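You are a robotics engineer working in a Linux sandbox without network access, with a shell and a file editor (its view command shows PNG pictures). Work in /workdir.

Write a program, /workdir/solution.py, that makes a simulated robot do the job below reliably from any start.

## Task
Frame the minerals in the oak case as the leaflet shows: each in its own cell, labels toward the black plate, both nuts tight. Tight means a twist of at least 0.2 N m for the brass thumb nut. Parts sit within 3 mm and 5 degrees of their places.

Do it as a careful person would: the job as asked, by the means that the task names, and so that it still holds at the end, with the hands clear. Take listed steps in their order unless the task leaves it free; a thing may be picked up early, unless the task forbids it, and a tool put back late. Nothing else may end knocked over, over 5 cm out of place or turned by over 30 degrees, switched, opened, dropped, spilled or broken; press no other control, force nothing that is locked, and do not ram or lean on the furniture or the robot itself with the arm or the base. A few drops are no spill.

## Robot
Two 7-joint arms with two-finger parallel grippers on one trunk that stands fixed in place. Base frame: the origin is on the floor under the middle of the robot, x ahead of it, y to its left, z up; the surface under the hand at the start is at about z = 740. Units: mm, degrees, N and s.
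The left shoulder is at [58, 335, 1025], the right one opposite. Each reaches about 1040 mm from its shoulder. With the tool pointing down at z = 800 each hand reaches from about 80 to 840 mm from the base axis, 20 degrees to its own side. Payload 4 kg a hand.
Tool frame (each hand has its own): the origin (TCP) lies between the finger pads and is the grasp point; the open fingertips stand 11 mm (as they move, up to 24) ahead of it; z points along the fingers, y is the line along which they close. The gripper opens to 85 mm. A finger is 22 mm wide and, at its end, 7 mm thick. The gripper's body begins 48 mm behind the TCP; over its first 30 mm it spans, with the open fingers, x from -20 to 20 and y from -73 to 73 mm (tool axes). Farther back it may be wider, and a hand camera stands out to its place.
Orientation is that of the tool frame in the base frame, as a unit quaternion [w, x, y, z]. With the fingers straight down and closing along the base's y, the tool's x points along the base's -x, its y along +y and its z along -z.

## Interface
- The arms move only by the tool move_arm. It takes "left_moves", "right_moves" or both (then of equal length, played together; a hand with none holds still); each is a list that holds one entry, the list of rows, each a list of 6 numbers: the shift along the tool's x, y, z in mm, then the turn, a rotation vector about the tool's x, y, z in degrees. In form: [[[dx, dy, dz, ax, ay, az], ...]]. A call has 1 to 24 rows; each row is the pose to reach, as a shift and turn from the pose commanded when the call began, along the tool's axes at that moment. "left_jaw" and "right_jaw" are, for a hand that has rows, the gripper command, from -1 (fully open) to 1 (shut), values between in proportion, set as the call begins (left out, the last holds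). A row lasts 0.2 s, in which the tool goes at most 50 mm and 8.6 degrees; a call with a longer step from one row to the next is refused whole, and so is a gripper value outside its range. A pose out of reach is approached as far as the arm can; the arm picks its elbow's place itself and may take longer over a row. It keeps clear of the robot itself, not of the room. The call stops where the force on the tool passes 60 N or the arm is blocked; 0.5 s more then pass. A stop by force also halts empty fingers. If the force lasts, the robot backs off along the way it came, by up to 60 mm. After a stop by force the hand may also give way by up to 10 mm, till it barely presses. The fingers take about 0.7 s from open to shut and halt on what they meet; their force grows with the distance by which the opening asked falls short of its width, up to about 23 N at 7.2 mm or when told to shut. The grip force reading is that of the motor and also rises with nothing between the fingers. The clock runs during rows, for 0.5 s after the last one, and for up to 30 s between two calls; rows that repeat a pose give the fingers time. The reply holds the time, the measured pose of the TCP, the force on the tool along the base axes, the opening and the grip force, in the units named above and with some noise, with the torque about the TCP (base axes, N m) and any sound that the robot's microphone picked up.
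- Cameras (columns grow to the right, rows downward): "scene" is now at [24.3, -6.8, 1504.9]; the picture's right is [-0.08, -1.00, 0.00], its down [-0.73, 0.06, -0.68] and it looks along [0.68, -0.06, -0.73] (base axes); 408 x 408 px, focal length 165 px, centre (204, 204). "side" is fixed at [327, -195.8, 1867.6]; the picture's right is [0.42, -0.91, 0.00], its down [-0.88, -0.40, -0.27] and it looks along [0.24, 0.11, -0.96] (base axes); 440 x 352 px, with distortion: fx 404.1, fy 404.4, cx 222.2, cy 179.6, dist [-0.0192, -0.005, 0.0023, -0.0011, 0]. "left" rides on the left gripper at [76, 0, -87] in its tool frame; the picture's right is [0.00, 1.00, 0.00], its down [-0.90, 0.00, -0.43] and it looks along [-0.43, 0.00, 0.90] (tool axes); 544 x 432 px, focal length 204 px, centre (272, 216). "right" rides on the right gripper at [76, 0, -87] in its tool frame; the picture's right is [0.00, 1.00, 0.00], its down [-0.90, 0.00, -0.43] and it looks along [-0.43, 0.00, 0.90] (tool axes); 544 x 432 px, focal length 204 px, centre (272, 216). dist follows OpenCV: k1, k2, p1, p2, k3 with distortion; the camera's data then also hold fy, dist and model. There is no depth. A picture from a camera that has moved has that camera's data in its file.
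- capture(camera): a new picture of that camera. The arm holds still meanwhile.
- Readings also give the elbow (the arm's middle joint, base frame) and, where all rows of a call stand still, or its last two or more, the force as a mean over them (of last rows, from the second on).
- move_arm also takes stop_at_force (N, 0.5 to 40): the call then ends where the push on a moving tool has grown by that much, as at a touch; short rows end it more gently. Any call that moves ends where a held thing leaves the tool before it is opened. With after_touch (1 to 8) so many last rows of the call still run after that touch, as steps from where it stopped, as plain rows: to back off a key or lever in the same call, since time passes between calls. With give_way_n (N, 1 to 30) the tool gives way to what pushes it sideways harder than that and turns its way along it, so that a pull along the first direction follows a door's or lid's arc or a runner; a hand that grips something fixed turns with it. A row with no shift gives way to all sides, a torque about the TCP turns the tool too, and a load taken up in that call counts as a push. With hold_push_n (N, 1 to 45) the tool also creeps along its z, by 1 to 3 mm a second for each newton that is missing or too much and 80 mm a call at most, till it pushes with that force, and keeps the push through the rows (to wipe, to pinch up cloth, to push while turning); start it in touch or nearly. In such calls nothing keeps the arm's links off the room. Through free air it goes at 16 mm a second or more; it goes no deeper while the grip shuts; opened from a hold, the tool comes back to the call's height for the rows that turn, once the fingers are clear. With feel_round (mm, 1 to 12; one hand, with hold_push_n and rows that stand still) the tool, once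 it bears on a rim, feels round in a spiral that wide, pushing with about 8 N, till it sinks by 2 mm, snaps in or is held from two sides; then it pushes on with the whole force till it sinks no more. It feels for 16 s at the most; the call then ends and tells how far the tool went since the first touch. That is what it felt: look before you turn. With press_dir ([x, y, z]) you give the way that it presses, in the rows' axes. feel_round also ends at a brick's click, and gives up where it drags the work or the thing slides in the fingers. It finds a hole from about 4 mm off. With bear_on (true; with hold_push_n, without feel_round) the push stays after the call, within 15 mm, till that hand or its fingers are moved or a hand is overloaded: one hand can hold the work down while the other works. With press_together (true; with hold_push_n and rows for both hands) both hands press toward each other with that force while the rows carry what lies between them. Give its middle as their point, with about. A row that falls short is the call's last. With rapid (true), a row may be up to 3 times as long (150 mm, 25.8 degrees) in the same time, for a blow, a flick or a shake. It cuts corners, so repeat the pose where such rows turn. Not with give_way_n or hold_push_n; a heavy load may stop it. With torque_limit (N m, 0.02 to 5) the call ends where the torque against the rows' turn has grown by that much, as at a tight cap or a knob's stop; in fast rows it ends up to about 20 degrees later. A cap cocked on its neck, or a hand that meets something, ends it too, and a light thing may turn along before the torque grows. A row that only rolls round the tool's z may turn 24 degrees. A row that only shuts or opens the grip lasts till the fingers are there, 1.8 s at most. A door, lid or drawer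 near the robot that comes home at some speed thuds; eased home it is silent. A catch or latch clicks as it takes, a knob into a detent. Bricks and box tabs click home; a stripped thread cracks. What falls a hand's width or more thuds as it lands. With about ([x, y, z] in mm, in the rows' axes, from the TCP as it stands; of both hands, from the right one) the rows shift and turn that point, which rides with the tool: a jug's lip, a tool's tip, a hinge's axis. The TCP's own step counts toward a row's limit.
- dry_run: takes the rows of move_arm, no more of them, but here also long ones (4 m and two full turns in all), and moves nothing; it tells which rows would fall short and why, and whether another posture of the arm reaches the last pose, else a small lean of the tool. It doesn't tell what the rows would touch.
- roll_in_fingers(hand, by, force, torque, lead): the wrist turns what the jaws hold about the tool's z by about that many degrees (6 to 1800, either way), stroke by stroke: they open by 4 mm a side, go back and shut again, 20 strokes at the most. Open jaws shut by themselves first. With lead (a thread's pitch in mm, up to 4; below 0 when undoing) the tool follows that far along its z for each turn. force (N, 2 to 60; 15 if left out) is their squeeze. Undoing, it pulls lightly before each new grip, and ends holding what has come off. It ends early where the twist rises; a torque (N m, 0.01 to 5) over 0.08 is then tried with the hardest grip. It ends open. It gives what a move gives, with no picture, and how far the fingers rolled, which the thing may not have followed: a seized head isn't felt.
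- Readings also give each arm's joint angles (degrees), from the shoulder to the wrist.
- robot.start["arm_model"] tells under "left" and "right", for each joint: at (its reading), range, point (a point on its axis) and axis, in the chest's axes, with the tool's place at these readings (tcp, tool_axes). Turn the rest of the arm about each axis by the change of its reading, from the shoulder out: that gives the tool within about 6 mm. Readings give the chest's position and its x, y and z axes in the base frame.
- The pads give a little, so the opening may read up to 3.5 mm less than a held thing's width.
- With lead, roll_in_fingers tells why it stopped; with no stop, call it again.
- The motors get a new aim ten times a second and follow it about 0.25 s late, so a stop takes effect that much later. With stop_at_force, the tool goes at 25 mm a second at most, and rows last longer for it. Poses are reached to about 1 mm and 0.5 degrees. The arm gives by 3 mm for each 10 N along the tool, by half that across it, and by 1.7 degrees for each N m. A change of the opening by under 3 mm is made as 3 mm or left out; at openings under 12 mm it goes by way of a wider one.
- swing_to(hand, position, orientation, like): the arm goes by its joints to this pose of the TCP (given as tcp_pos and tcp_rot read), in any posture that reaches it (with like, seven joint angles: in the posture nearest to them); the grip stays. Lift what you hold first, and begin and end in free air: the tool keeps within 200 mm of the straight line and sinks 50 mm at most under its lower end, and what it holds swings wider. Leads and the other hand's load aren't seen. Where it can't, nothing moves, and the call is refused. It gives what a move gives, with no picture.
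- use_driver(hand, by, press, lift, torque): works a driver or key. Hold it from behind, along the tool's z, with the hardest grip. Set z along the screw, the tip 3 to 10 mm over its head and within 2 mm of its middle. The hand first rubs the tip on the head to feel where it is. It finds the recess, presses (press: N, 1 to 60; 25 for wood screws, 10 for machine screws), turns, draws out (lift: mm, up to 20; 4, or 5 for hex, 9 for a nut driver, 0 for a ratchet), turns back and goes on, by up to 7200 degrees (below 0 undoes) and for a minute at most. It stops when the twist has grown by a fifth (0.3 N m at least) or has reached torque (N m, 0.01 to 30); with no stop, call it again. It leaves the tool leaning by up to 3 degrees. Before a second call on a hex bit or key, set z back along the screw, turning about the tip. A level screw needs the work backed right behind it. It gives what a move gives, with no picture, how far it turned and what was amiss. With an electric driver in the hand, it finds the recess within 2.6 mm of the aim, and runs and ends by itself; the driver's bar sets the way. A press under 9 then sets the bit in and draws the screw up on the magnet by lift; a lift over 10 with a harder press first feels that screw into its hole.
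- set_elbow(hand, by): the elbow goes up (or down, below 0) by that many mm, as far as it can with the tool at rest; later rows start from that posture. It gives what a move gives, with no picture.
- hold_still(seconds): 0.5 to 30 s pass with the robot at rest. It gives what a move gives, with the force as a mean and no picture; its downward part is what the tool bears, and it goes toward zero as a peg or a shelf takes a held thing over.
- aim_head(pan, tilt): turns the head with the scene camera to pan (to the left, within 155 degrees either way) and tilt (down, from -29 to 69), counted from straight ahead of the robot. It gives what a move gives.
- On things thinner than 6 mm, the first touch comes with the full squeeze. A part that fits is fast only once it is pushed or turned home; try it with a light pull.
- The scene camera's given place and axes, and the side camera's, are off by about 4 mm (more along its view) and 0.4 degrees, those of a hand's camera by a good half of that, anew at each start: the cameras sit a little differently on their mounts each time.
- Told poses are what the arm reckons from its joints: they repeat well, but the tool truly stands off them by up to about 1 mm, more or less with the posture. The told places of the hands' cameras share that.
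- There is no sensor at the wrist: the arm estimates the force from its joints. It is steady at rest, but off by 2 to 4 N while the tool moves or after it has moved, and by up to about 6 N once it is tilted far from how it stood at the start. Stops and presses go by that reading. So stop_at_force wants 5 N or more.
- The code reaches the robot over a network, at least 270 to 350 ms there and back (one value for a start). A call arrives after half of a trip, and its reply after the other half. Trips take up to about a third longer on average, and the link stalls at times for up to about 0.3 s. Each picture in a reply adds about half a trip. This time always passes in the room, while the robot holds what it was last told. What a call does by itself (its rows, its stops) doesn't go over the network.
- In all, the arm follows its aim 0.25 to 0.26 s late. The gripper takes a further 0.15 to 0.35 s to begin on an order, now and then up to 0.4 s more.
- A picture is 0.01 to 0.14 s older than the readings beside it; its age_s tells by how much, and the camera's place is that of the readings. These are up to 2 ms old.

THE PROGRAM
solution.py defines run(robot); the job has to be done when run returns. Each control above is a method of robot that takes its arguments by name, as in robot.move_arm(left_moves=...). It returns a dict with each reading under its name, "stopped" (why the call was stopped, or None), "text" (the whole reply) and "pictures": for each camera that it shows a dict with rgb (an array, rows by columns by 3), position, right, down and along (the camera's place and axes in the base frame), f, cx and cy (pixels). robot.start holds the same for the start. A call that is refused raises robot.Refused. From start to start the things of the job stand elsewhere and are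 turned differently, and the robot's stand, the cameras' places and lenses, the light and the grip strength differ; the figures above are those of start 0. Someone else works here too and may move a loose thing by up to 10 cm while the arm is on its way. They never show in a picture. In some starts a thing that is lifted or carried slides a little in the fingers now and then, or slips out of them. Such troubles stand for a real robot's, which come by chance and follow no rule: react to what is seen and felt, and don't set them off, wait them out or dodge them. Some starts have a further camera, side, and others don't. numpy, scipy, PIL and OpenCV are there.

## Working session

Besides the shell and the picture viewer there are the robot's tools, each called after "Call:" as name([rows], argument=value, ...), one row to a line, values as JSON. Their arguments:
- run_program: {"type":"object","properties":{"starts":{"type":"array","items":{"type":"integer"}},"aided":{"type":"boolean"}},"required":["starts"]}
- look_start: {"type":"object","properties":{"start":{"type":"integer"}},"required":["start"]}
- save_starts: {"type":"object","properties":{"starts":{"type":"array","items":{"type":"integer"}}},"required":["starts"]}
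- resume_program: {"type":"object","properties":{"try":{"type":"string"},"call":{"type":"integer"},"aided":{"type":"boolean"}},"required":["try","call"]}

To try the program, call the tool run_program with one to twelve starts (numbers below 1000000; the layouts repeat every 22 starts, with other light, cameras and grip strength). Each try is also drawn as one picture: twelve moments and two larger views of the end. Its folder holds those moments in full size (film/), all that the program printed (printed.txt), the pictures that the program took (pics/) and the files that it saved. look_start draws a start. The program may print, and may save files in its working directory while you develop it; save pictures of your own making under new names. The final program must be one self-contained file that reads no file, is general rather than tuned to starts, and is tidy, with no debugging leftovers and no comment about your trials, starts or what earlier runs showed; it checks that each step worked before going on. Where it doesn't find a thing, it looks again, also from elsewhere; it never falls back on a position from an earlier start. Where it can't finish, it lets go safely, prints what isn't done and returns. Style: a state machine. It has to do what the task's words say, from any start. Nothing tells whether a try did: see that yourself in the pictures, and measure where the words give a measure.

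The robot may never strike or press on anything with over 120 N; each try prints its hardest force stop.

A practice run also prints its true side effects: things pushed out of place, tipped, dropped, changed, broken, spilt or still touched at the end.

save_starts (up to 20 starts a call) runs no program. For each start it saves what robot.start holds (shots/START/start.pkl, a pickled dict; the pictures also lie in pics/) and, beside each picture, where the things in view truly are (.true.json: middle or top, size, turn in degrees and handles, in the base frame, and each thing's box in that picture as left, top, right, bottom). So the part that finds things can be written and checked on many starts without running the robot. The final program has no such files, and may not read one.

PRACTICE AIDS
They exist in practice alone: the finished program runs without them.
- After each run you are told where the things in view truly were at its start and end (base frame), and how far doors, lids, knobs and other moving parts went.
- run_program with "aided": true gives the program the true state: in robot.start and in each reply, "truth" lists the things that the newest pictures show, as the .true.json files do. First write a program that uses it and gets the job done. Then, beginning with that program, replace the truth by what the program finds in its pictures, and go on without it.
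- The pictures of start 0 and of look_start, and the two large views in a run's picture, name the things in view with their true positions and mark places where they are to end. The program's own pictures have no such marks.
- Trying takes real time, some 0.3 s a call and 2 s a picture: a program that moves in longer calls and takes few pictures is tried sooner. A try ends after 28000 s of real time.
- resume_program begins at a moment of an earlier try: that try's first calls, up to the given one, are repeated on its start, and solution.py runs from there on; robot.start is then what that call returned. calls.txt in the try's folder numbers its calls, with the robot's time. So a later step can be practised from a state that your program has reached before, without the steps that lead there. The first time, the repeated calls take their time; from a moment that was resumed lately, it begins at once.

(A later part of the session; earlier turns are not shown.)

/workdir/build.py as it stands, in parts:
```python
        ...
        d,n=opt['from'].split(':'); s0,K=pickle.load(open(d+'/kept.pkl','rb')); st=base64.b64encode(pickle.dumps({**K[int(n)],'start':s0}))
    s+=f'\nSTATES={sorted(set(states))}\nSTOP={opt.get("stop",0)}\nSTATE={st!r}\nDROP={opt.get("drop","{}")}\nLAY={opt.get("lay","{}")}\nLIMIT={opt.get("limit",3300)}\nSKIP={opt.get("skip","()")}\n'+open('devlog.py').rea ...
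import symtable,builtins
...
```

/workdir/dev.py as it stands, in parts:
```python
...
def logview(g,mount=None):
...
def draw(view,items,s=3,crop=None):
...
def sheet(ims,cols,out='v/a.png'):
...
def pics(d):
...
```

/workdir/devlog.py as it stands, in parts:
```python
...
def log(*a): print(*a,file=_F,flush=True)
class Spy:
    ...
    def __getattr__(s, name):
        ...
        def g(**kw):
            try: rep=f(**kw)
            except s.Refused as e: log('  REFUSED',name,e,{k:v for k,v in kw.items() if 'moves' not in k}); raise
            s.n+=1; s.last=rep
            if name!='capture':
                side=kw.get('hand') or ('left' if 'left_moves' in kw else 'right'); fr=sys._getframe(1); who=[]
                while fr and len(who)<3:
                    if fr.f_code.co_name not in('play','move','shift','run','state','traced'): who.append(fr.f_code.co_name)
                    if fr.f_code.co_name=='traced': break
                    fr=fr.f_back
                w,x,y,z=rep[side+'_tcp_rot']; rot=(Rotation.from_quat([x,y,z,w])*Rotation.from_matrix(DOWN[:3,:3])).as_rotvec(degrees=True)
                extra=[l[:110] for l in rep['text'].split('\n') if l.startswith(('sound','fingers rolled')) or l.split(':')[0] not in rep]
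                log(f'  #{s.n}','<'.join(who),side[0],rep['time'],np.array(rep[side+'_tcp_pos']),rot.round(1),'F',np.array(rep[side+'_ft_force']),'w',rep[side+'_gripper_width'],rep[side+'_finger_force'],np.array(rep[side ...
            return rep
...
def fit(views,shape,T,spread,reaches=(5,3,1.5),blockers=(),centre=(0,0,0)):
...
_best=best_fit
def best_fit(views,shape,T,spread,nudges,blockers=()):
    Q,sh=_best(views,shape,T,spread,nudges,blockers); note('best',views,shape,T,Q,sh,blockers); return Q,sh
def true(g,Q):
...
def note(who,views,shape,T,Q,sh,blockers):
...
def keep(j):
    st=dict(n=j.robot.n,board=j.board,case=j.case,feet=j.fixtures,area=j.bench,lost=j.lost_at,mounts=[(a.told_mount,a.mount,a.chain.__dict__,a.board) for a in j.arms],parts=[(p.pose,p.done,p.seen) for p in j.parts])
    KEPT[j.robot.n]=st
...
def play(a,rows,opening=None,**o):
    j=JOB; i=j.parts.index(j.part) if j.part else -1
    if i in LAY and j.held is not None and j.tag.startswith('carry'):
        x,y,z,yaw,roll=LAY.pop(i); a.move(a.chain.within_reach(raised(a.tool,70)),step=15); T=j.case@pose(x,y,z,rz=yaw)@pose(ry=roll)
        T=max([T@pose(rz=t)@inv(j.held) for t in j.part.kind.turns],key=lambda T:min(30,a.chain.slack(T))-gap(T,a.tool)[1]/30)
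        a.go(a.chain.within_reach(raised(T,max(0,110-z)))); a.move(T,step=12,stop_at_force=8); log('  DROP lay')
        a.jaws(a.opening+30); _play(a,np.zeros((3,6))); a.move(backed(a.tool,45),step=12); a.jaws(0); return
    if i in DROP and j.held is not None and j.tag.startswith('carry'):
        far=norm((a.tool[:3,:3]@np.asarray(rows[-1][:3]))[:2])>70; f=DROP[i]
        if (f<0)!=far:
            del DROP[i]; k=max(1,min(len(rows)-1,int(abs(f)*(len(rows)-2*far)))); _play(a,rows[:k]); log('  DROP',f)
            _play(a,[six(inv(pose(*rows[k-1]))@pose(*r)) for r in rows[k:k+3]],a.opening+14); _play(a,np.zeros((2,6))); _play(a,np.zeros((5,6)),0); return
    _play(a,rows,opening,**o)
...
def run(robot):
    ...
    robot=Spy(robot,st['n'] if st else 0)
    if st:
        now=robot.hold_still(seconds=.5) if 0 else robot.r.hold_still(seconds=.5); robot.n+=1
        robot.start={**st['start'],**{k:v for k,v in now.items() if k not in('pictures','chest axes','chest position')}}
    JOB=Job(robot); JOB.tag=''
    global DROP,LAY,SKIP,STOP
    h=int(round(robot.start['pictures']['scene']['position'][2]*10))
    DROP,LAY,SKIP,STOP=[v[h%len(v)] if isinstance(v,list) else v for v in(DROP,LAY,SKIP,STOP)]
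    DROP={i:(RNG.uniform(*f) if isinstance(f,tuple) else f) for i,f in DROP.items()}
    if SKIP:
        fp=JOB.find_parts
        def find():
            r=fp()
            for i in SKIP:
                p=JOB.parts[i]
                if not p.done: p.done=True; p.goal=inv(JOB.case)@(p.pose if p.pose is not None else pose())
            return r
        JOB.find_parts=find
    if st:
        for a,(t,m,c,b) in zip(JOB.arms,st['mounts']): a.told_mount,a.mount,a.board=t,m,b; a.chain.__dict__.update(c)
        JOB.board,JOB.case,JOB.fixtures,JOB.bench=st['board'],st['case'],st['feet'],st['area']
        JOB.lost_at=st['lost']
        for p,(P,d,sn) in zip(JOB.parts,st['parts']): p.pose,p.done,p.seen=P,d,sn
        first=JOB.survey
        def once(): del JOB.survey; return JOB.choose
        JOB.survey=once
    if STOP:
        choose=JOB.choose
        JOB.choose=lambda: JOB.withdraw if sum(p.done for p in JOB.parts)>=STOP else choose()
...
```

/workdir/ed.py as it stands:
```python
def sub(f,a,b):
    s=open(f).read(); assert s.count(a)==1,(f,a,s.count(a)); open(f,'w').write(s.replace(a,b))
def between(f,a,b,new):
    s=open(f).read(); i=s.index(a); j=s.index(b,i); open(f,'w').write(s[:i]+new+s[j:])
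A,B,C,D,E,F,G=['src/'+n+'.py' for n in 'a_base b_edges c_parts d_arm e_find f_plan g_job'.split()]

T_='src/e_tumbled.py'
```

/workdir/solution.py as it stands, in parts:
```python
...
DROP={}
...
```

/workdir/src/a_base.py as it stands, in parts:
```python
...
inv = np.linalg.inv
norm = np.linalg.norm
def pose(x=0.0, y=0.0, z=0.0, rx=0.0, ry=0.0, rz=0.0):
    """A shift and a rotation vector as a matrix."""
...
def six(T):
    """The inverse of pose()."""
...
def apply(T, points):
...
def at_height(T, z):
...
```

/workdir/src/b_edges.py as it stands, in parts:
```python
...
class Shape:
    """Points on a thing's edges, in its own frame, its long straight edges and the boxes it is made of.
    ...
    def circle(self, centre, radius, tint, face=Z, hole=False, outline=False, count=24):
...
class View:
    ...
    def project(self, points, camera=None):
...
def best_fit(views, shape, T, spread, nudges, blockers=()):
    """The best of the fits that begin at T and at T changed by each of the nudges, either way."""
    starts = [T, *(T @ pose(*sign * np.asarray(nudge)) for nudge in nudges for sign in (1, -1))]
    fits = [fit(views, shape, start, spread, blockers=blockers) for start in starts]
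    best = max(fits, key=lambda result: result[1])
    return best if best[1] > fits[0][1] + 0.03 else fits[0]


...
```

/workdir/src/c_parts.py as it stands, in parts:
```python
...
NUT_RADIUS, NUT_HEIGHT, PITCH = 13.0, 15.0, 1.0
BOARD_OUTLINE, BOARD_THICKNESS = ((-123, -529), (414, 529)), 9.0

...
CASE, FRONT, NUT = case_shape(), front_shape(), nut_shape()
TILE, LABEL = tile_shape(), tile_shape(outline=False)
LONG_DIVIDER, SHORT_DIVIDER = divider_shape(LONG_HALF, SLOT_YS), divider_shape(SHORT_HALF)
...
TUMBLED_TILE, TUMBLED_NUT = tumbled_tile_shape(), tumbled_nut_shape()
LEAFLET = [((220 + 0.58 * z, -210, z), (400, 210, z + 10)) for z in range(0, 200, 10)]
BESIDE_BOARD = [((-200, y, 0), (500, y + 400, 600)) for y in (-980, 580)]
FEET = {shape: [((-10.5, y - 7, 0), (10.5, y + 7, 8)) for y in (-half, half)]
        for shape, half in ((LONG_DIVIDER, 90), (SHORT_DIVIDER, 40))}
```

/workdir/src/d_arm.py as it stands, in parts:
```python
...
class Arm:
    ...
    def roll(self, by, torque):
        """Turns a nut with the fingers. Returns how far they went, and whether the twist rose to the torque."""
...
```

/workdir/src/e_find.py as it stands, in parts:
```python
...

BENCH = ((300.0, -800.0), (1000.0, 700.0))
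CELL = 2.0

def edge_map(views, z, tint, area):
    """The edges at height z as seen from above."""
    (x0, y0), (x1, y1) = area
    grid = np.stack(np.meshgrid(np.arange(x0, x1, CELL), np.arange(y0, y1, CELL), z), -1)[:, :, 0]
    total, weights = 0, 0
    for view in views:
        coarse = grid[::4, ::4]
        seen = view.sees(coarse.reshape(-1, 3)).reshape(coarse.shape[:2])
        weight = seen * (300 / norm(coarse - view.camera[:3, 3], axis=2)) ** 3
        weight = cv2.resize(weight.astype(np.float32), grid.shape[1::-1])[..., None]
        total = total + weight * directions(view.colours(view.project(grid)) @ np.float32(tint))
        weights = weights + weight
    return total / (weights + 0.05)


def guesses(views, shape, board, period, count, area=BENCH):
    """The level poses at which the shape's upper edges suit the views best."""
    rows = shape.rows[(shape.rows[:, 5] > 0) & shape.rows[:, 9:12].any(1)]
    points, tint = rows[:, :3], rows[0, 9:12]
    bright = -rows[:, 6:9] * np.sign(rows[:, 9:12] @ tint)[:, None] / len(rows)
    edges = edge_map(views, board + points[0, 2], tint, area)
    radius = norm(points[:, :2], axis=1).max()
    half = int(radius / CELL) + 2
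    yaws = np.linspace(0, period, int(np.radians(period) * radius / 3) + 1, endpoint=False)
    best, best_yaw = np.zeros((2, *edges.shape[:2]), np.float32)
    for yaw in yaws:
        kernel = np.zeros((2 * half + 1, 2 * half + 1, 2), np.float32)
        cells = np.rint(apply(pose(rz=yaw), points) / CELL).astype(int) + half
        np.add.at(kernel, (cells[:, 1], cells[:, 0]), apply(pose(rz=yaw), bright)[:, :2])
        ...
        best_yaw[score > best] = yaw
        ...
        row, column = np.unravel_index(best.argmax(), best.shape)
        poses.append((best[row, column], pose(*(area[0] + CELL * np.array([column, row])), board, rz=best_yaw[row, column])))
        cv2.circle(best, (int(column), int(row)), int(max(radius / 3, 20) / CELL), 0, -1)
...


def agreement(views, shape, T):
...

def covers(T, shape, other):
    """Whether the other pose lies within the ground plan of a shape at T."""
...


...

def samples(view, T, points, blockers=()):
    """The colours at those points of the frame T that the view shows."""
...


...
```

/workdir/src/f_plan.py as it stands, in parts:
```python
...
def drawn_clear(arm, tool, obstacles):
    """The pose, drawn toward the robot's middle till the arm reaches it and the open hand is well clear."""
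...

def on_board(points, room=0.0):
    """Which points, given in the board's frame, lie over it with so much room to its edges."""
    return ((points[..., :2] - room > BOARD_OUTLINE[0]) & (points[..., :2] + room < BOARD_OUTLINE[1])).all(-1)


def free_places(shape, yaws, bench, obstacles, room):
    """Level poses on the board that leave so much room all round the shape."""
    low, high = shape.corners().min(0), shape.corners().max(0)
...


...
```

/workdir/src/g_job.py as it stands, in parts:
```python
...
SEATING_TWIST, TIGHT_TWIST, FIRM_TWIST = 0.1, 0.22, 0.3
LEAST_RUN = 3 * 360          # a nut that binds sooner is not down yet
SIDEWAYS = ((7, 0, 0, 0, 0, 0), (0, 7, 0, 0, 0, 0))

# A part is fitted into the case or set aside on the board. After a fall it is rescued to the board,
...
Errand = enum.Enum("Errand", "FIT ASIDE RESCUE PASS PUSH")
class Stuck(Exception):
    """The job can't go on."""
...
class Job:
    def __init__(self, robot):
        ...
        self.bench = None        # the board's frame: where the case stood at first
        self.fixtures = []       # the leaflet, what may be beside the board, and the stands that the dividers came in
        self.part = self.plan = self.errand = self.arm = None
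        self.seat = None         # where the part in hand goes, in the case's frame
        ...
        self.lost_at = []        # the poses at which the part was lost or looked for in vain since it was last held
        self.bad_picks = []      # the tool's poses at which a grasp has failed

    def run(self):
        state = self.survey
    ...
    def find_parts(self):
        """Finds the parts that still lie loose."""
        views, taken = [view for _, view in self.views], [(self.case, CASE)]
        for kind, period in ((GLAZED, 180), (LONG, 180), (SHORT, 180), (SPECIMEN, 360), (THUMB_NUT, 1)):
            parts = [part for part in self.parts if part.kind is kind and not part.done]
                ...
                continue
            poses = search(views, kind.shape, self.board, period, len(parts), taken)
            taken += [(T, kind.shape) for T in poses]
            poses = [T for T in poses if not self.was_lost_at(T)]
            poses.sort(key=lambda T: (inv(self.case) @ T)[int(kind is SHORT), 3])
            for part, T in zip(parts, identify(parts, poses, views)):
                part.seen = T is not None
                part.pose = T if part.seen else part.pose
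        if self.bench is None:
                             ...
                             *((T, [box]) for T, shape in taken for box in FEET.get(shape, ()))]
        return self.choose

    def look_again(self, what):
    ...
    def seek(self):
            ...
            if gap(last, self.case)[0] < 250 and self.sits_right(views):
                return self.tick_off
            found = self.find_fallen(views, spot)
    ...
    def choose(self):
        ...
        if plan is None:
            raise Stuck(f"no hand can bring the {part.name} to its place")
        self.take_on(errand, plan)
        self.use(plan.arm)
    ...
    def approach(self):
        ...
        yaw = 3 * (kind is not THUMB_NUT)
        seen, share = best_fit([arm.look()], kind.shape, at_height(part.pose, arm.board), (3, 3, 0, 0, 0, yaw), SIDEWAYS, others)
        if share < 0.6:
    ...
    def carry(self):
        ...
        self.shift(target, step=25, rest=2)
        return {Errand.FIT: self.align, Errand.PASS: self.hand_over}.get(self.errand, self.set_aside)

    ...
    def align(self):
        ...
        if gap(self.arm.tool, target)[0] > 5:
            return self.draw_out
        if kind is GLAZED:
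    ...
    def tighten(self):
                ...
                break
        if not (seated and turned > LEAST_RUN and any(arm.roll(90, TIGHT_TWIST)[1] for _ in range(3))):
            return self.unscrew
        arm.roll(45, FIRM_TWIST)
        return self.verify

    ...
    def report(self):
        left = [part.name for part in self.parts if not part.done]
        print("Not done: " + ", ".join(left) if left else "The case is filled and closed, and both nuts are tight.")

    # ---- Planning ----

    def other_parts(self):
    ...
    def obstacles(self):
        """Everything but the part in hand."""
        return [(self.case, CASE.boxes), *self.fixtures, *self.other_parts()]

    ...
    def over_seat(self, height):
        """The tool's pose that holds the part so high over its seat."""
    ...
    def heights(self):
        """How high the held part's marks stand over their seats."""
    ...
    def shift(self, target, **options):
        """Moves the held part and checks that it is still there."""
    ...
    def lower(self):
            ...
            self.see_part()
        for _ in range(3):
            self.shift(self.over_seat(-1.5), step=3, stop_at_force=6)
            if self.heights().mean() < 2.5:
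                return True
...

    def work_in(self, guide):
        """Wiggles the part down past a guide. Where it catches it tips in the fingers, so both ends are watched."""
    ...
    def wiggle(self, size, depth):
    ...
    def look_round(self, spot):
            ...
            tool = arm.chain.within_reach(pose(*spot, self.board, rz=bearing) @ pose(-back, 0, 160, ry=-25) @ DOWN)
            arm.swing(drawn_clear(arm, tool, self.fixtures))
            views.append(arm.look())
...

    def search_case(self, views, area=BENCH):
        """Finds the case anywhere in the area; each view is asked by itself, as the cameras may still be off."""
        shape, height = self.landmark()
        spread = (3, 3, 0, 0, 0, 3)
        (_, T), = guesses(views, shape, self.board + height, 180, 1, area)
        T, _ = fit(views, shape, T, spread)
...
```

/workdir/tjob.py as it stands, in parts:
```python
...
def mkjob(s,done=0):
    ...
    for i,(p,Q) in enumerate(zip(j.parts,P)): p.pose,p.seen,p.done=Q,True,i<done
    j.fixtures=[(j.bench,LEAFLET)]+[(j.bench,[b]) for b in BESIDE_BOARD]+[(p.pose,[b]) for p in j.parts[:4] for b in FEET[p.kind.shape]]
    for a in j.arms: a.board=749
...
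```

```bash
cd /workdir && cat > t.py <<'E'
from ed import *
between(E,'def covers(','def samples(','''def covers(T, boxes, other):
    """Whether the other pose lies within the ground plan of the boxes, which are given in the frame T."""
    point, boxes = apply(inv(T), other[:3, 3])[:2], np.asarray(boxes)[..., :2]
    return ((point > boxes.min((0, 1)) - 8) & (point < boxes.max((0, 1)) + 8)).all()


def search(views, shape, height, period, count, taken):
    """Up to count poses of a level shape at this height, away from the things that are taken for something else."""
    ranked, spread = [], (3, 3, 0, 0, 0, 3 * (period > 1))
    for score, guess in guesses(views, shape, height, period, count + 16):
        T, share = fit(views, shape, guess, spread, (3, 1.5))
        if 0.4 < share < 0.8:
            T, share = best_fit(views, shape, guess, spread)
        if share > 0.6 and not (shape.beyond and agreement(views, shape.beyond, T) > 0.3):
            ranked.append((share + score / 2, T))
    found = []
    for _, T in sorted(ranked, key=lambda entry: -entry[0]):
        if not any(covers(*thing, T) for thing in [*taken, *((U, shape.boxes) for U in found)]):
            found.append(T)
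    return found[:count]


''')
sub(E,'def guesses(views, shape, board, period, count, area=BENCH):','def guesses(views, shape, board, period, count):')
sub(E,'def edge_map(views, z, tint, area):','def edge_map(views, z, tint):')
sub(E,'(x0, y0), (x1, y1) = area','(x0, y0), (x1, y1) = SEARCH_AREA')
sub(E,'points[0, 2], tint, area)','points[0, 2], tint)')
sub(E,'area[0] + CELL','SEARCH_AREA[0] + CELL')
sub(E,'BENCH = (','SEARCH_AREA = (')
sub(G,'def search_case(self, views, area=BENCH):\n        """Finds the case anywhere in the area;','def search_case(self, views):\n        """Finds the case anywhere on the bench;')
sub(G,'180, 1, area)','180, 1)')
between(B,'def best_fit(','    fits = [','''def best_fit(views, shape, T, spread, blockers=()):
    """The best of the fits that begin at T and a little to each side of it."""
    starts = [T, *(T @ pose(*7 * way) for way in (X, -X, Y, -Y))]
''')
sub(G,'SIDEWAYS = ((7, 0, 0, 0, 0, 0), (0, 7, 0, 0, 0, 0))\n','')
sub(G,'SIDEWAYS, others','others')
between(G,'        views, taken = [view for','        for kind, period in','''        views, first = [view for _, view in self.views], self.bench is None
        if first:
            self.bench = at_height(self.case, self.board)
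            self.surroundings = [(self.bench, LEAFLET), *((self.bench, [box]) for box in BESIDE_BOARD)]
        taken = [(self.case, CASE.boxes), *self.surroundings]
''')
sub(G,'''            taken += [(T, kind.shape) for T in poses]
''','''            taken += [(T, kind.shape.boxes) for T in poses]
''')
between(G,'                part.seen = T is not None\n','        return self.choose','''                if T is not None and part.pose is None:
                    self.stands += [(T, [box]) for box in FEET.get(kind.shape, ())]
                part.seen = T is not None
                part.pose = T if part.seen else part.pose
''')
sub(G,'''        views, first = [view for _, view in self.views], self.bench is None
        if first:''','''        views = [view for _, view in self.views]
        if self.bench is None:''')
sub(G,'''        self.fixtures = []       # the leaflet, what may be beside the board, and the stands that the dividers came in
''','''        self.surroundings = []   # the leaflet, and what may be beside the board
        self.stands = []         # that the dividers came in
''')
sub(G,'*self.fixtures, *self.other_parts()','*self.surroundings, *self.stands, *self.other_parts()')
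sub(G,'drawn_clear(arm, tool, self.fixtures)','drawn_clear(arm, tool, self.surroundings)')
sub(C,'(400, 210, z + 10)','(500, 210, z + 10)')
sub(G,'''            raise Stuck(f"no hand can bring the {part.name} to its place")
''','''            self.lost_at.append(part.pose)
            return self.look_again(f"a way to take the {part.name}")
''')
between(G,'''        for _ in range(3):
            self.shift(self.over_seat(-1.5), step=3, stop_at_force=6)
            if self.heights().mean() < 2.5:''','    def work_in','''        for near_enough in (2.5, 4.5, 7.0):
            self.shift(self.over_seat(-1.5), step=3, stop_at_force=6)
            if self.heights().mean() < near_enough:
                return True
            self.wiggle(0.8, 1)
        return False

''')
between(G,'        if not (seated and turned > LEAST_RUN','        return self.verify','''        if not seated or turned < LEAST_RUN:
            return self.unscrew
        if not any(arm.roll(90, TIGHT_TWIST)[1] for _ in range(8)):
            self.doubts.append("The fingers slid round a thumb nut, so it may not be tight.")
        arm.roll(150, FIRM_TWIST)
''')
sub(G,'''        self.bad_picks = []      # the tool's poses at which a grasp has failed
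''','''        self.bad_picks = []      # the tool's poses at which a grasp has failed
        self.doubts = []
''')
between(G,'''        print("Not done: "''','    # ---- Planning','''        faults = self.doubts + ["Not done: " + ", ".join(left)] * bool(left)
        print("\\n".join(faults) or "The case is filled and closed, and both nuts are tight.")

''')
sub('tjob.py',"j.fixtures=[(j.bench,LEAFLET)]+[(j.bench,[b]) for b in BESIDE_BOARD]+[","j.surroundings=[(j.bench,LEAFLET)]+[(j.bench,[b]) for b in BESIDE_BOARD]; j.stands=[")
V='devlog.py'
sub(V,"def best_fit(views,shape,T,spread,nudges,blockers=()):\n    Q,sh=_best(views,shape,T,spread,nudges,blockers); note('best',views,shape,T,Q,sh,blockers); return Q,sh","def best_fit(views,shape,T,spread,blockers=()):\n    Q,sh=_best(views,shape,T,spread,blockers)\n    if len(views)==1: note('best',views,shape,T,Q,sh,blockers)\n    return Q,sh")
sub(V,"feet=j.fixtures","feet=(j.surroundings,j.stands)")
sub(V,"JOB.case,JOB.fixtures,JOB.bench","JOB.case,(JOB.surroundings,JOB.stands),JOB.bench")
sub(V,"if i in DROP and j.held is not None and j.tag.startswith('carry'):","if DROP.get(i) and j.held is not None and j.tag.startswith('carry') and j.errand is Errand.FIT:")
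sub(V,"f=DROP[i]\n","f=DROP[i][0]\n")
sub(V,"del DROP[i]; k=","del DROP[i][0]; k=")
sub(V,"DROP={i:(RNG.uniform(*f) if isinstance(f,tuple) else f) for i,f in DROP.items()}","DROP={i:[(RNG.uniform(*f) if isinstance(f,tuple) else f) for f in (fs if isinstance(fs,list) else [fs])] for i,fs in DROP.items()}")
sub(V,"'play','move','shift','run','state','traced'","'play','move','shift','run','state','traced','try_swing'")
sub(V,"rows[-1][:3]))[:2])>70","rows[-1][:3]))[:2])>45")
E
python t.py; grep -n "fixtures" *.py src/*.py | grep -v solution; cat > t.py <<'E'
from tjob import *
for run in ('039_start2','039_start0'):
  L=pics('runs/'+run); j=mkjob(int(run[-1])); mounts={g['side']:g['mount'] for g in L}
  S=[g for g in L if g['tag'].startswith('survey')]
  for k in range(len(S)//8):
    t0=time.time(); V=[logview(g,mounts[g['side']]) for g in S[8*k:8*k+8]]; taken=[(j.case,CASE.boxes),*j.surroundings]
    print(run,k,[len(search(V,sh,749,per,n,taken)) for sh,per,n in((FRONT,180,1),(LONG_DIVIDER,180,1),(SHORT_DIVIDER,180,3),(TILE,360,8),(NUT,1,2))],round(time.time()-t0))
E
python t.py
```

```text
t.py:56:sub(G,'''        self.fixtures = []       # the leaflet, what may be beside the board, and the stands that the dividers came in
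t.py:60:sub(G,'*self.fixtures, *self.other_parts()','*self.surroundings, *self.stands, *self.other_parts()')
t.py:61:sub(G,'drawn_clear(arm, tool, self.fixtures)','drawn_clear(arm, tool, self.surroundings)')
t.py:91:sub('tjob.py',"j.fixtures=[(j.bench,LEAFLET)]+[(j.bench,[b]) for b in BESIDE_BOARD]+[","j.surroundings=[(j.bench,LEAFLET)]+[(j.bench,[b]) for b in BESIDE_BOARD]; j.stands=[")
t.py:94:sub(V,"feet=j.fixtures","feet=(j.surroundings,j.stands)")
t.py:95:sub(V,"JOB.case,JOB.fixtures,JOB.bench","JOB.case,(JOB.surroundings,JOB.stands),JOB.bench")
039_start2 0 [1, 1, 3, 8, 2] 28
039_start2 1 [1, 0, 0, 6, 2] 27
039_start2 2 [1, 0, 0, 6, 2] 21
039_start2 3 [1, 0, 0, 6, 2] 30
039_start2 4 [0, 0, 2, 0, 0] 24
039_start0 0 [1, 1, 3, 8, 2] 26
039_start0 1 [1, 1, 0, 1, 2] 27
039_start0 2 [1, 1, 0, 1, 2] 28
```

```bash
cd /workdir && cat > tfalse.py <<'E'
from tjob import *
import sys
for run in sys.argv[1:]:
  L=pics('runs/'+run); j=mkjob(int(run.split('start')[1])%22); mounts={g['side']:g['mount'] for g in L}
  S=[g for g in L if g['tag'].startswith('survey')]
  for k in range(len(S)//8):
    V=[logview(g,mounts[g['side']]) for g in S[8*k:8*k+8]]; taken=[(j.case,CASE.boxes),*j.surroundings]; TR=[t for g in S[8*k:8*k+8] for t in g['truth']]; out=[]
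    for sh,per,n,name in((FRONT,180,1,'glazed'),(LONG_DIVIDER,180,1,'long'),(SHORT_DIVIDER,180,3,'short'),(TILE,360,8,'specimen'),(NUT,1,2,'nut')):
        for T in search(V,sh,749,per,n+2,taken):
            if any(name in t['name'] and norm(T[:2,3]-t['centre'][:2])<6 for t in TR): taken.append((T,sh.boxes))
            else: out.append(f"{name}{six(inv(j.case)@T)[[0,1,5]].round().astype(int)}{agreement(V,sh,T):.2f}")
    print(run,k,*out,flush=True)
E
python tfalse.py 039_start2 037_start3 & python tfalse.py 039_start0 037_start4 > t2.txt; wait; cat t2.txt
```

```text
039_start2 0
039_start2 1
039_start2 2
039_start2 3
039_start2 4 short[384 459   0]0.96 short[-124  449   -1]0.73
037_start3 0
037_start3 1
037_start3 2
037_start3 3 long[387 390   0]0.92 short[387 452   0]0.99
037_start3 4 nut[-168 -566   -4]0.62
037_start3 5 long[-119 -417    0]0.62
037_start3 6 specimen[-106  397 -175]0.62
037_start3 7 long[387 390   0]0.90 short[387 452   0]0.99
039_start0 0
039_start0 1 glazed[  24 -480   90]0.60 long[-122 -400    0]0.81
039_start0 2 long[ 392 -329    0]0.93 long[-116 -440    0]0.77
037_start4 0 nut[-129 -511    1]0.65
037_start4 1 short[-120 -447    0]1.00
037_start4 2
037_start4 3
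037_start4 4
037_start4 5 short[-120 -461    0]0.91
037_start4 6
037_start4 7
```

```bash
cd /workdir && cat > t.py <<'E'
from ed import *
sub(E,'''def search(views, shape, height, period, count, taken):
    """Up to count poses of a level shape at this height, away from the things that are taken for something else."""''','''def on_board(points, room=0.0):
    """Which points, given in the board's frame, lie over it with so much room to its edges."""
    return ((points[..., :2] - room > BOARD_OUTLINE[0]) & (points[..., :2] + room < BOARD_OUTLINE[1])).all(-1)


def search(views, shape, bench, period, count, taken):
    """Up to count poses of a level shape on the board, away from the things that are taken for something else."""''')
sub(E,'guesses(views, shape, height, period, count + 16)','guesses(views, shape, bench[2, 3], period, count + 16)')
sub(E,'''        if not any(covers(*thing, T) for thing in [*taken, *((U, shape.boxes) for U in found)]):
''','''        others = [*taken, *((U, shape.boxes) for U in found)]
        if on_board(apply(inv(bench), T[:3, 3]), 18) and not any(covers(*thing, T) for thing in others):
''')
between(F,'def on_board(','def free_places','')
sub(G,'kind.shape, self.board, period','kind.shape, self.bench, period')
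sub(C,'(414, 529)','(390, 529)')
sub('tfalse.py','sh,749,per','sh,j.bench,per')
E
python t.py; python build.py limit=4500 'skip=[(0,1,2,3,4,5,6,7,8,9,10,11),(0,1,2,3,4,5,6,7,8,9,10,11)]' 'drop=[{12:[(0.2,0.8)],13:[(-0.9,-0.4),(0.1,0.6),(0.6,0.99)],14:[(-0.9,-0.4),(0.5,0.99)]},{12:[(-0.9,-0.4),(0.5,0.9)],13:[(0.1,0.6),(0.6,0.99),(-0.9,-0.4)],14:[(0.1,0.99)]}]'
```

```text
undefined set() {'tag', 'start'} unused set() set()
2080 lines
```

Call:
run_program(starts=[4,5], aided=true)

```text
start 4: the program ran to its end; ended at 2784 s after 790 calls; force stops 0; side effects: none; picture: runs/040_start4/film.png
truly, at the start (base frame, mm): oak specimen case middle [546.0, -133.0, 784.0], turned -91.0 degrees; long divider middle [671.0, -135.0, 760.0], turned -91.0 degrees; short divider middle [729.0, 24.0, 760.0], turned -91.0 degrees; short divider middle [726.0, -136.0, 760.0], turned -91.0 degrees; short divider middle [723.0, -296.0, 760.0], turned -91.0 degrees; amethyst specimen middle [576.0, 267.0, 767.0], turned -88.0 degrees; pyrite specimen middle [485.0, 93.0, 766.0], turned -95.0 degrees; malachite specimen middle [662.0, 178.0, 766.0], turned -89.0 degrees; rose quartz specimen middle [488.0, 269.0, 767.0], turned -86.0 degrees; jasper specimen middle [573.0, 91.0, 766.0], turned -93.0 degrees; lapis specimen middle [661.0, 90.0, 766.0], turned -87.0 degrees; calcite specimen middle [486.0, 181.0, 767.0], turned -96.0 degrees; obsidian specimen middle [574.0, 179.0, 767.0], turned -90.0 degrees; glazed oak front middle [600.0, -479.0, 756.0], turned -1.0 degrees; brass thumb nut middle [507.0, -348.0, 756.0], turned -91.0 degrees; brass thumb nut middle [582.0, -349.0, 756.0], turned -91.0 degrees
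truly, at the end (base frame, mm): oak specimen case middle [546.0, -133.0, 784.0], turned -91.0 degrees; long divider middle [671.0, -135.0, 760.0], turned -91.0 degrees; short divider middle [729.0, 24.0, 760.0], turned -91.0 degrees; short divider middle [726.0, -136.0, 760.0], turned -91.0 degrees; short divider middle [723.0, -296.0, 760.0], turned -91.0 degrees; amethyst specimen middle [576.0, 267.0, 767.0], turned -88.0 degrees; pyrite specimen middle [485.0, 93.0, 766.0], turned -95.0 degrees; malachite specimen middle [662.0, 178.0, 766.0], turned -89.0 degrees; rose quartz specimen middle [488.0, 269.0, 767.0], turned -86.0 degrees; jasper specimen middle [573.0, 91.0, 766.0], turned -93.0 degrees; lapis specimen middle [661.0, 90.0, 766.0], turned -87.0 degrees; calcite specimen middle [486.0, 181.0, 767.0], turned -96.0 degrees; obsidian specimen middle [574.0, 179.0, 767.0], turned -90.0 degrees; glazed oak front middle [547.0, -133.0, 802.0], turned 89.0 degrees; brass thumb nut middle [549.0, 3.0, 816.0], turned -164.0 degrees; brass thumb nut middle [548.0, -225.0, 805.0], turned 75.0 degrees
The glazed front slipped out of the fingers.
The thumb nut slipped out of the fingers.
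The thumb nut slipped out of the fingers.
The thumb nut slipped out of the fingers.
The thumb nut slipped out of the fingers.
The thumb nut slipped out of the fingers.
Stopped: dev time limit
Not done: thumb nut
calls 790, pictures 272, 4578 s real, tries [0, 0, 0, 0, 0, 0, 0, 0, 0, 0, 0, 0, 3, 9, 3] surveys 20

start 5: the program ran to its end; ended at 2695 s after 699 calls; force stops 0; side effects: none; picture: runs/040_start5/film.png
truly, at the start (base frame, mm): oak specimen case middle [536.0, -76.0, 784.0], turned -94.0 degrees; long divider middle [661.0, -85.0, 760.0], turned -94.0 degrees; short divider middle [727.0, 71.0, 760.0], turned -94.0 degrees; short divider middle [716.0, -89.0, 760.0], turned -94.0 degrees; short divider middle [704.0, -249.0, 760.0], turned -94.0 degrees; amethyst specimen middle [588.0, 322.0, 767.0], turned -91.0 degrees; pyrite specimen middle [487.0, 153.0, 766.0], turned -98.0 degrees; malachite specimen middle [669.0, 228.0, 766.0], turned -92.0 degrees; rose quartz specimen middle [500.0, 329.0, 767.0], turned -89.0 degrees; jasper specimen middle [575.0, 147.0, 766.0], turned -96.0 degrees; lapis specimen middle [663.0, 140.0, 766.0], turned -90.0 degrees; calcite specimen middle [494.0, 241.0, 767.0], turned -99.0 degrees; obsidian specimen middle [582.0, 234.0, 767.0], turned -93.0 degrees; glazed oak front middle [571.0, -424.0, 756.0], turned -4.0 degrees; brass thumb nut middle [486.0, -288.0, 756.0], turned -94.0 degrees; brass thumb nut middle [560.0, -293.0, 756.0], turned -94.0 degrees
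truly, at the end (base frame, mm): oak specimen case middle [536.0, -77.0, 784.0], turned -94.0 degrees; long divider middle [661.0, -85.0, 760.0], turned -94.0 degrees; short divider middle [727.0, 71.0, 760.0], turned -94.0 degrees; short divider middle [716.0, -89.0, 760.0], turned -94.0 degrees; short divider middle [704.0, -249.0, 760.0], turned -94.0 degrees; amethyst specimen middle [588.0, 322.0, 767.0], turned -91.0 degrees; pyrite specimen middle [487.0, 153.0, 766.0], turned -98.0 degrees; malachite specimen middle [669.0, 228.0, 766.0], turned -92.0 degrees; rose quartz specimen middle [500.0, 329.0, 767.0], turned -89.0 degrees; jasper specimen middle [575.0, 147.0, 766.0], turned -96.0 degrees; lapis specimen middle [663.0, 140.0, 766.0], turned -90.0 degrees; calcite specimen middle [494.0, 241.0, 767.0], turned -99.0 degrees; obsidian specimen middle [582.0, 234.0, 767.0], turned -93.0 degrees; glazed oak front middle [537.0, -77.0, 802.0], turned 86.0 degrees; brass thumb nut middle [546.0, 59.0, 816.0], turned -90.0 degrees; brass thumb nut middle [527.0, -212.0, 816.0], turned -62.0 degrees
The glazed front slipped out of the fingers.
The glazed front slipped out of the fingers.
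The thumb nut slipped out of the fingers.
The thumb nut slipped out of the fingers.
The thumb nut slipped out of the fingers.
The thumb nut slipped out of the fingers.
The thumb nut slipped out of the fingers.
The thumb nut slipped out of the fingers.
Stopped: dev time limit
The case is filled and closed, and both nuts are tight.
calls 699, pictures 209, 4613 s real, tries [0, 0, 0, 0, 0, 0, 0, 0, 0, 0, 0, 0, 4, 7, 4] surveys 15
```

```bash
cd /workdir && cat > story.py <<'E'
"""story.py RUN : the recoveries in short"""
import sys,re
for run in sys.argv[1:]:
    print('==',run); prev=''; st=[]
    for l in open(f'runs/{run}/log.txt'):
        l=re.sub(r'\s+',' ',l).replace('[ ','[').replace(' ]',']').replace('. ',' ').replace('.]',']').strip(); o=None
        m=re.match(r'([a-z_]+) .*\[(\d+)s\]$',l)
        if m:
            if m[1] in('recover','survey','seek','draw_out','unscrew','push','hand_over','tick_off'): print(m[1].replace('tick_off','OK'),end='\n' if m[1]=='tick_off' else ' ')
        elif l.startswith('PLAN'):
            g=re.match(r'PLAN (.*) (l|r)\w+ aside (\w+) w (\S+) .*lean (\S+) to \[(\S+ \S+)',l); print(('' if g[3]=='FIT' else '\n  ')+f'<{g[1][:5]} {g[2]} {g[3]}'+('' if g[3]=='FIT' else f' w{g[4]} lean {g[5]} to {g[6]}')+'>',end=' ')
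        elif ' locate ' in l and ' locate ' not in prev:
            g=re.search(r'pic(\d+) locate (\S+) merit (\S+) share (\S+) at (\[.*?\]) lean (\S+)(?: TRUE err \[(.*?)\] tilt (\S+))?',l)
            e=g[7] and round(sum(float(x)**2 for x in g[7].split())**.5); print(f'(p{g[1]} m{g[3]}/{g[4]} {g[5]} lean {g[6]}; err {e} tilt {g[8]})',end=' ')
        elif 'DROP' in l: print('DROP',end=' ')
        elif 'left the tool' in l: print('LEFT',end=' ')
        elif 'REFUSED' in l or 'blocked' in l or 'passed 60' in l: print('!!',l[:40],end=' ')
        prev=l
    print()
E
python story.py 040_start4 040_start5
```

```text
== 040_start4
survey <glaze r FIT> DROP recover survey seek (p30 m-11/0.40 [-71 -57 48] lean 55; err 265 tilt 4) survey seek (p43 m0/0.40 [-78 -15 57] lean 62; err 306 tilt 4) survey seek (p56 m877/0.96 [60 -282 12] lean 4; err 1 tilt 4) (p61 m1674/0.97 [59 -282 12] lean 5; err 1 tilt 4) 
  <glaze r RESCUE w14/30 lean 5>0 to 120 -330> survey <glaze r FIT> OK
<thumb r FIT> DROP recover survey seek (p90 m70/0.55 [-27 -243 13] lean 88; err 4 tilt 90) survey <thumb r FIT> recover survey seek (p112 m91/0.57 [-27 -243 12] lean 89; err 4 tilt 90) (p117 m2/0.41 [-126 -334 0] lean 98; err 134 tilt 90) survey seek (p130 m79/0.55 [-31 -225 12] lean 86; err 2 tilt 90) (p135 m87/0.57 [-27 -243 13] lean 89; err 4 tilt 90) 
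  <thumb r RESCUE w26.0/42 lean 15>70 to 119 -270> survey seek (p148 m171/0.77 [119 -269 -4] lean 1; err 4 tilt 180) 
  <thumb r RESCUE w26.0/42 lean 1>0 to 104 -240> survey <thumb r FIT> DROP recover survey seek (p171 m13/0.43 [73 13 64] lean 93; err 159 tilt 0) survey <thumb r FIT> DROP recover survey <thumb r FIT> recover survey seek (p203 m183/0.79 [11 103 49] lean 1; err 1 tilt 0) 
  <thumb r RESCUE w26.0/42 lean 1>0 to -16 -195> survey <thumb r FIT> OK
<thumb r FIT> DROP recover survey <thumb r FIT> DROP recover survey seek (p241 m100/0.61 [2 -94 49] lean 13; err 1 tilt 180) survey seek (p254 m116/0.60 [3 -91 64] lean 179; err 1 tilt 180) 
  <thumb r RESCUE w26.0/42 lean 45>70 to 29 -195> recover survey seek (p267 m120/0.61 [3 -91 64] lean 179; err 1 tilt 180) 
== 040_start5
survey <glaze r FIT> DROP recover survey <glaze r FIT> DROP recover survey seek (p40 m-166/0.32 [129 37 15] lean 13; err 305 tilt 6) survey seek (p53 m-132/0.34 [-156 97 64] lean 71; err 412 tilt 6) survey seek (p66 m960/0.90 [54 -258 14] lean 5; err 1 tilt 6) (p71 m1471/0.89 [54 -257 14] lean 6; err 1 tilt 6) 
  <glaze r RESCUE w14/30 lean 6>0 to 60 -330> survey <glaze r FIT> OK
<thumb r FIT> DROP recover survey seek (p100 m219/0.88 [-16 -40 49] lean 1; err 1 tilt 0) (p105 m215/0.87 [-16 -39 49] lean 2; err 1 tilt 0) 
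  <thumb r RESCUE w26.0/42 lean 2>0 to -16 -194> LEFT recover survey seek (p118 m225/0.89 [-1 -43 49] lean 1; err 1 tilt 0) 
  <thumb r RESCUE w26.0/42 lean 1>0 to -16 -195> survey <thumb r FIT> DROP recover survey seek (p141 m211/0.86 [-1 96 49] lean 1; err 1 tilt 0) 
  <thumb l RESCUE w26.0/42 lean 1>0 to 104 392> survey <thumb l FIT> DROP recover survey <thumb l FIT> OK
<thumb r FIT> DROP recover survey <thumb r FIT> unscrew draw_out recover survey seek (p191 m228/0.90 [-0 -135 66] lean 1; err 1 tilt 0) 
  <thumb r RESCUE w26.0/42 lean 1>0 to -1 -195> survey <thumb r FIT> OK
```

```bash
cd /workdir && cat > t.py <<'E'
from tjob import *
L=pics('runs/040_start4'); ims=[]
for i in (90,148,241,203):
    Q=L[i]['locate'][2][0][2]
    for g in L[i:i+5]:
        v=logview(g); c=v.project(apply(Q,[(0,0,8)]))[0].astype(int); ims.append(draw(v,[],6,(c[0]-20,c[1]-20,c[0]+20,c[1]+20)))
sheet(ims,5)
E
python t.py; python lg.py 040_start5 "start_nut@2" 40 | grep -v "settle<" | cut -c1-220 | head -24
```

```text
 #505 feel_past<start_nut l 1627.9 [546.4 58.4 848.9] [-0.1 0.5 -4.4] F [0 -0.4 3.1] w 24.8 33.1 stopped in row 6 (left hand): TOUCH 
 #506 feel_past<start_nut l 1629.2 [546.3 58.9 854.4] [0 0 -3.9] F [0.4 0.2 1] w 24.8 33.2 
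 #510 feel_past<start_nut l 1638.7 [546.3 59.6 847.7] [0 0.1 -4] F [1.1 0.6 1.1] w 24.8 32.5 stopped in row 6 (left hand): TOUCH 
 #511 feel_past<start_nut l 1640.3 [546.6 59.7 854.5] [0 -0.5 -4.5] F [0.9 0.8 0.4] w 24.8 32.8 
 #513 feel_past<start_nut l 1645.0 [546.8 57.2 848.9] [0 0.1 -3.8] F [0.1 1.1 2] w 24.8 32.8 stopped in row 7 (left hand): TOUCH 
 #514 feel_past<start_nut l 1646.3 [546.1 57.3 854.4] [0 0.1 -4.4] F [0 0.4 0.5] w 24.8 32.6 
 #520 feel_past<start_nut l 1660.9 [547.8 58.4 849] [-0.2 0.3 -4.1] F [1.5 -1.2 3.2] w 24.8 32.8 stopped in row 6 (left hand): TOUCH 
 #521 feel_past<start_nut l 1662.2 [547 58.8 854.5] [0.3 -0.2 -4.1] F [1.5 -1 1.7] w 24.8 32.7 
 #525 feel_past<start_nut l 1671.8 [545.6 59.4 847.7] [-0.3 -0.2 -3.9] F [0.6 -0.7 -1.1] w 24.8 33.4 stopped in row 6 (left hand): TOUCH 
 #526 feel_past<start_nut l 1673.3 [544.3 57.6 855.1] [0.2 0.3 -4.4] F [0.4 -0.1 -0.6] w 24.8 32.9 
 #530 feel_past<start_nut l 1682.8 [547.7 59.6 849] [-0.2 0 -3.9] F [-0.3 -0.7 0.9] w 24.8 33.0 stopped in row 6 (left hand): TOUCH 
 #531 feel_past<start_nut l 1684.1 [547.4 59.7 854.3] [-0.2 0 -3.9] F [-0.9 -0.7 -0.3] w 24.8 32.7 
 #537 feel_past<start_nut l 1698.6 [545.1 57.6 848.9] [-0.1 0 -4.4] F [0.9 0.1 1.2] w 24.8 32.4 stopped in row 6 (left hand): TOUCH 
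 #538 feel_past<start_nut l 1699.8 [545.7 57.2 854.7] [0.5 0 -4] F [0.6 0.3 0.9] w 24.8 32.6 
 #540 feel_past<start_nut l 1705.0 [545.5 59.4 843.7] [-0.2 0 -3.9] F [-0.4 -0.4 1.4] w 24.8 33.4 stopped in row 8 (left hand): TOUCH 
tighten thumb nut [2548s]
 #541 roll<tighten l 1770.2 [545.8 59.8 841] [0.7 -0.4 135.2] F [0.1 -0.9 0.3] w 38.0 0.1 ['fingers rolled: 940.0']
 #542 roll<tighten l 1843.0 [546 59.2 839.7] [-0.1 -1 135.2] F [0 -1.1 0.6] w 38.0 0.0 ['fingers rolled: 900.0']
```

View /workdir/v/a.png

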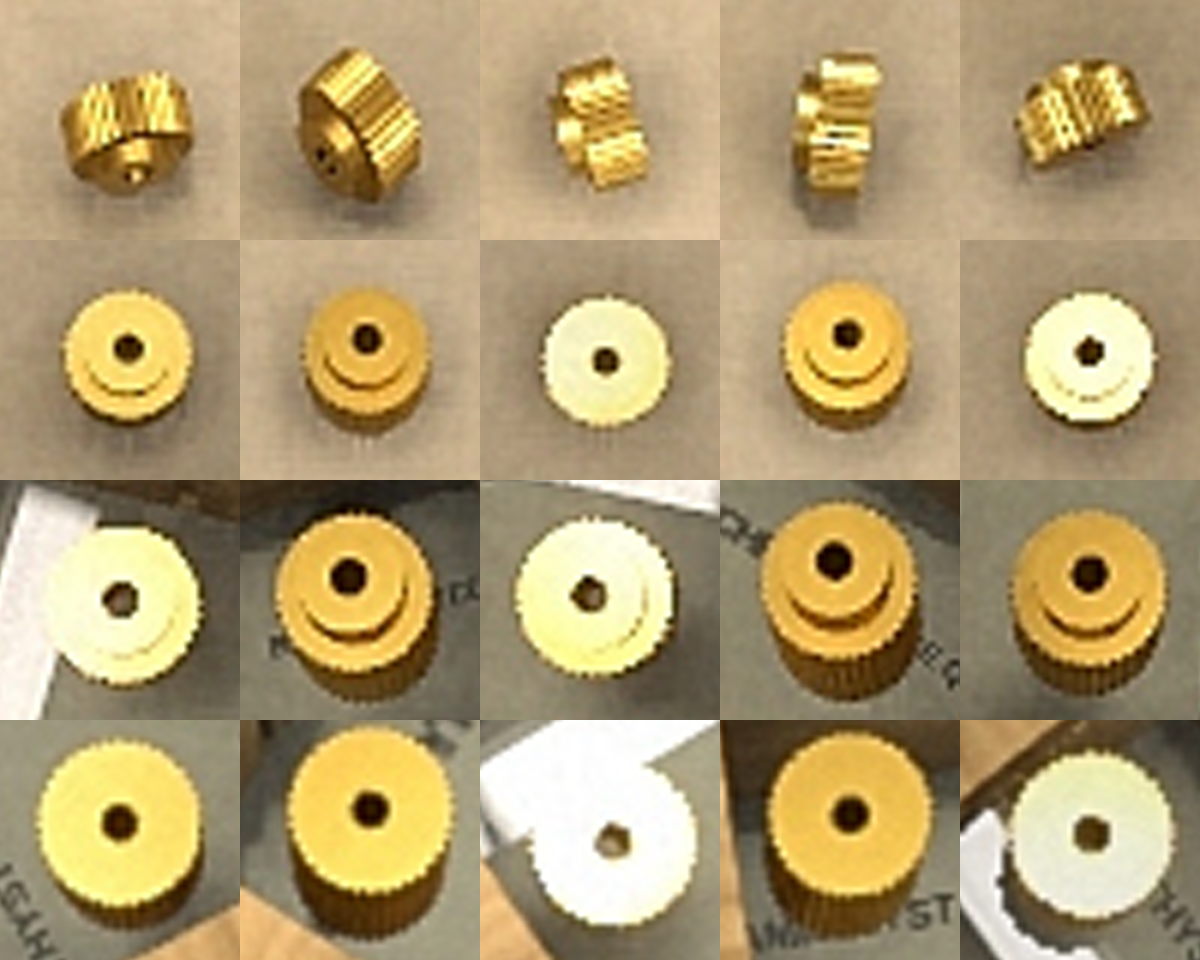

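```bash
cd /workdir && python lg.py 040_start5 "tighten.*@4" 1 >/dev/null; grep -n -B12 -A12 "^unscrew" runs/040_start5/log.txt | grep -v "settle<" | sed 's/\[ *[-0-9]* \+[-0-9]* \+[-0-9]* \+[-0-9]* \+[-0-9]* \+[-0-9]* \+[-0-9]*\]//; s/  */ /g' | cut -c1-250; cat > t.py <<'E'
from tjob import *
L=pics('runs/040_start4')
for i,z in ((148,0),(241,49.5),(254,49.5)):
    V=[logview(g) for g in L[i:i+5]]; Q=L[i]['locate'][2][0][2]; c=apply(Q,(0,0,8)); zb=L[i]['locate'][0][2]
    out=[]
    for r,h,hole in ((3,15,1),(13,11,0),(7.5,15,0),(8,15,0),(8.5,15,0),(9,15,0)):
        S=Shape(); S.circle((0,0,0),r,(0.5,0.5,0),hole=hole,count=48)
        U,sh=fit(V,S,pose(*c[:2],zb+z+h),(2,2,3,0,0,0),(2.5,1.5)); out.append(f'r{r} {U[:3,3]-(c[0],c[1],zb)} {sh:.2f}')
    print(i,*out,sep='\n  ')
E
python t.py
```

```text
676- pic182 see_part NUT share 0.94 n 50 d [-0.01 0.02 0. -0. -0. -0. ] inhand [ 0.34 0.24 0.13 0. 0. -0. ] seat [ 0.4 0.03 15.97 0.09 -0.08 -0.12] TRUE tilt 0 foot 69 yaw -44
677- pic182 refit_case FRONT share 0.81 n 284 d [-0.31 -0.1 -0.18 0. 0. -0.01] at [536.58 -75.42 794.51 -4.11]
678-start_nut thumb nut [3254s]
685- #604 feel_past<start_nut r 2044.8 [ 526.1 -211.2 842.9] [ 0.3 0. -4.4] F [1.5 3.8 0.3] w 24.8 32.7 stopped in row 9 (right hand): TOUCH 
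686-tighten thumb nut [3288s]
687- #605 roll<tighten r 2056.4 [ 526. -211.2 842.9] [ 0.2 0. -5.6] F [0.2 3.7 0.4] w 38.0 0.0 the twist at the wrist rose to the torque asked for ['fingers rolled: 2.0']
688:unscrew thumb nut [3320s]
689- #606 roll<unscrew r 2126.5 [ 526.1 -211.2 846.1] [ 0.1 0.1 -137.5] F [0.4 3.9 0.5] w 38.0 0.2 ['fingers rolled: -770.0']
690- #607 roll<unscrew r 2195.0 [ 526.8 -211. 849.8] [ 0.3 0.7 -138.6] F [ 0.6 1.3 -0.2] w 38.9 0.0 ['fingers rolled: -540.0']
691- #608 roll<unscrew r 2237.9 [ 527.5 -211.6 853.8] [ 1.3 -0.1 48.9] F [-1.4 3.2 1.3] w 0.0 26.2 the grip shut on nothing ['fingers rolled: -180.0']
692- #609 jaws<unscrew r 2239.8 [ 527.5 -211.6 853.8] [ 1.3 -0.1 48.9] F [-1.4 3.1 1.1] w 0.0 26.6 
693-draw_out thumb nut [3686s]
694- #610 draw_out r 2241.2 [ 527. -211.7 865.7] [ 1.3 -0.4 48.9] F [ 0. 2.7 -0.7] w 0.0 26.3 
695-recover thumb nut [3688s]
696- #611 rise<recover r 2242.9 [ 527. -211.8 908.4] [ 1.3 -0.2 48.9] F [ 2. 2.5 -0.1] w 0.0 26.9 
697-survey thumb nut [3689s]
698- #612 jaws<survey r 2245.6 [ 527.1 -211.8 908.5] [ 1.3 -0.2 48.9] F [ 2.1 2.6 -0.2] w 84.9 0.0 
699- #613 swing<survey r 2251.9 [430.1 -60.3 990.4] [ -0.1 -29.8 -0. ] F [-0.8 1.7 -2.2] w 84.9 0.0 
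700- #615 swing<survey r 2257.9 [ 430.3 -350.5 990.2] [ -0. -30. -0.2] F [-0.9 2.4 -1.6] w 84.9 0.0 
148
  r3 [ 0.19 -0.09 14.8 ] 1.00
  r13 [ 0.16 -0.09 10.61] 0.96
  r7.5 [-0.83 -0.24 13.64] 0.63
  r8 [ 0.06 -0.29 13.08] 0.59
  r8.5 [ 0.19 -0.2  14.71] 0.66
  r9 [ 0.09 -0.02 15.88] 0.60
241
  r3 [ 0.72  1.08 63.75] 1.00
  r13 [ 0.71  1.06 59.71] 1.00
  r7.5 [-0.34  0.01 62.93] 0.61
  r8 [ 0.3   0.65 62.71] 0.54
  r8.5 [ 0.58  0.89 63.26] 0.60
  r9 [ 0.66  1.13 64.26] 0.65
254
  r3 [-0.1   0.07 64.09] 1.00
  r13 [-0.19  0.04 60.15] 0.97
  r7.5 [-1.08  0.08 62.68] 0.59
  r8 [-0.46  0.13 62.9 ] 0.59
  r8.5 [-0.25  0.08 63.45] 0.63
  r9 [-0.09  0.11 64.49] 0.60
```

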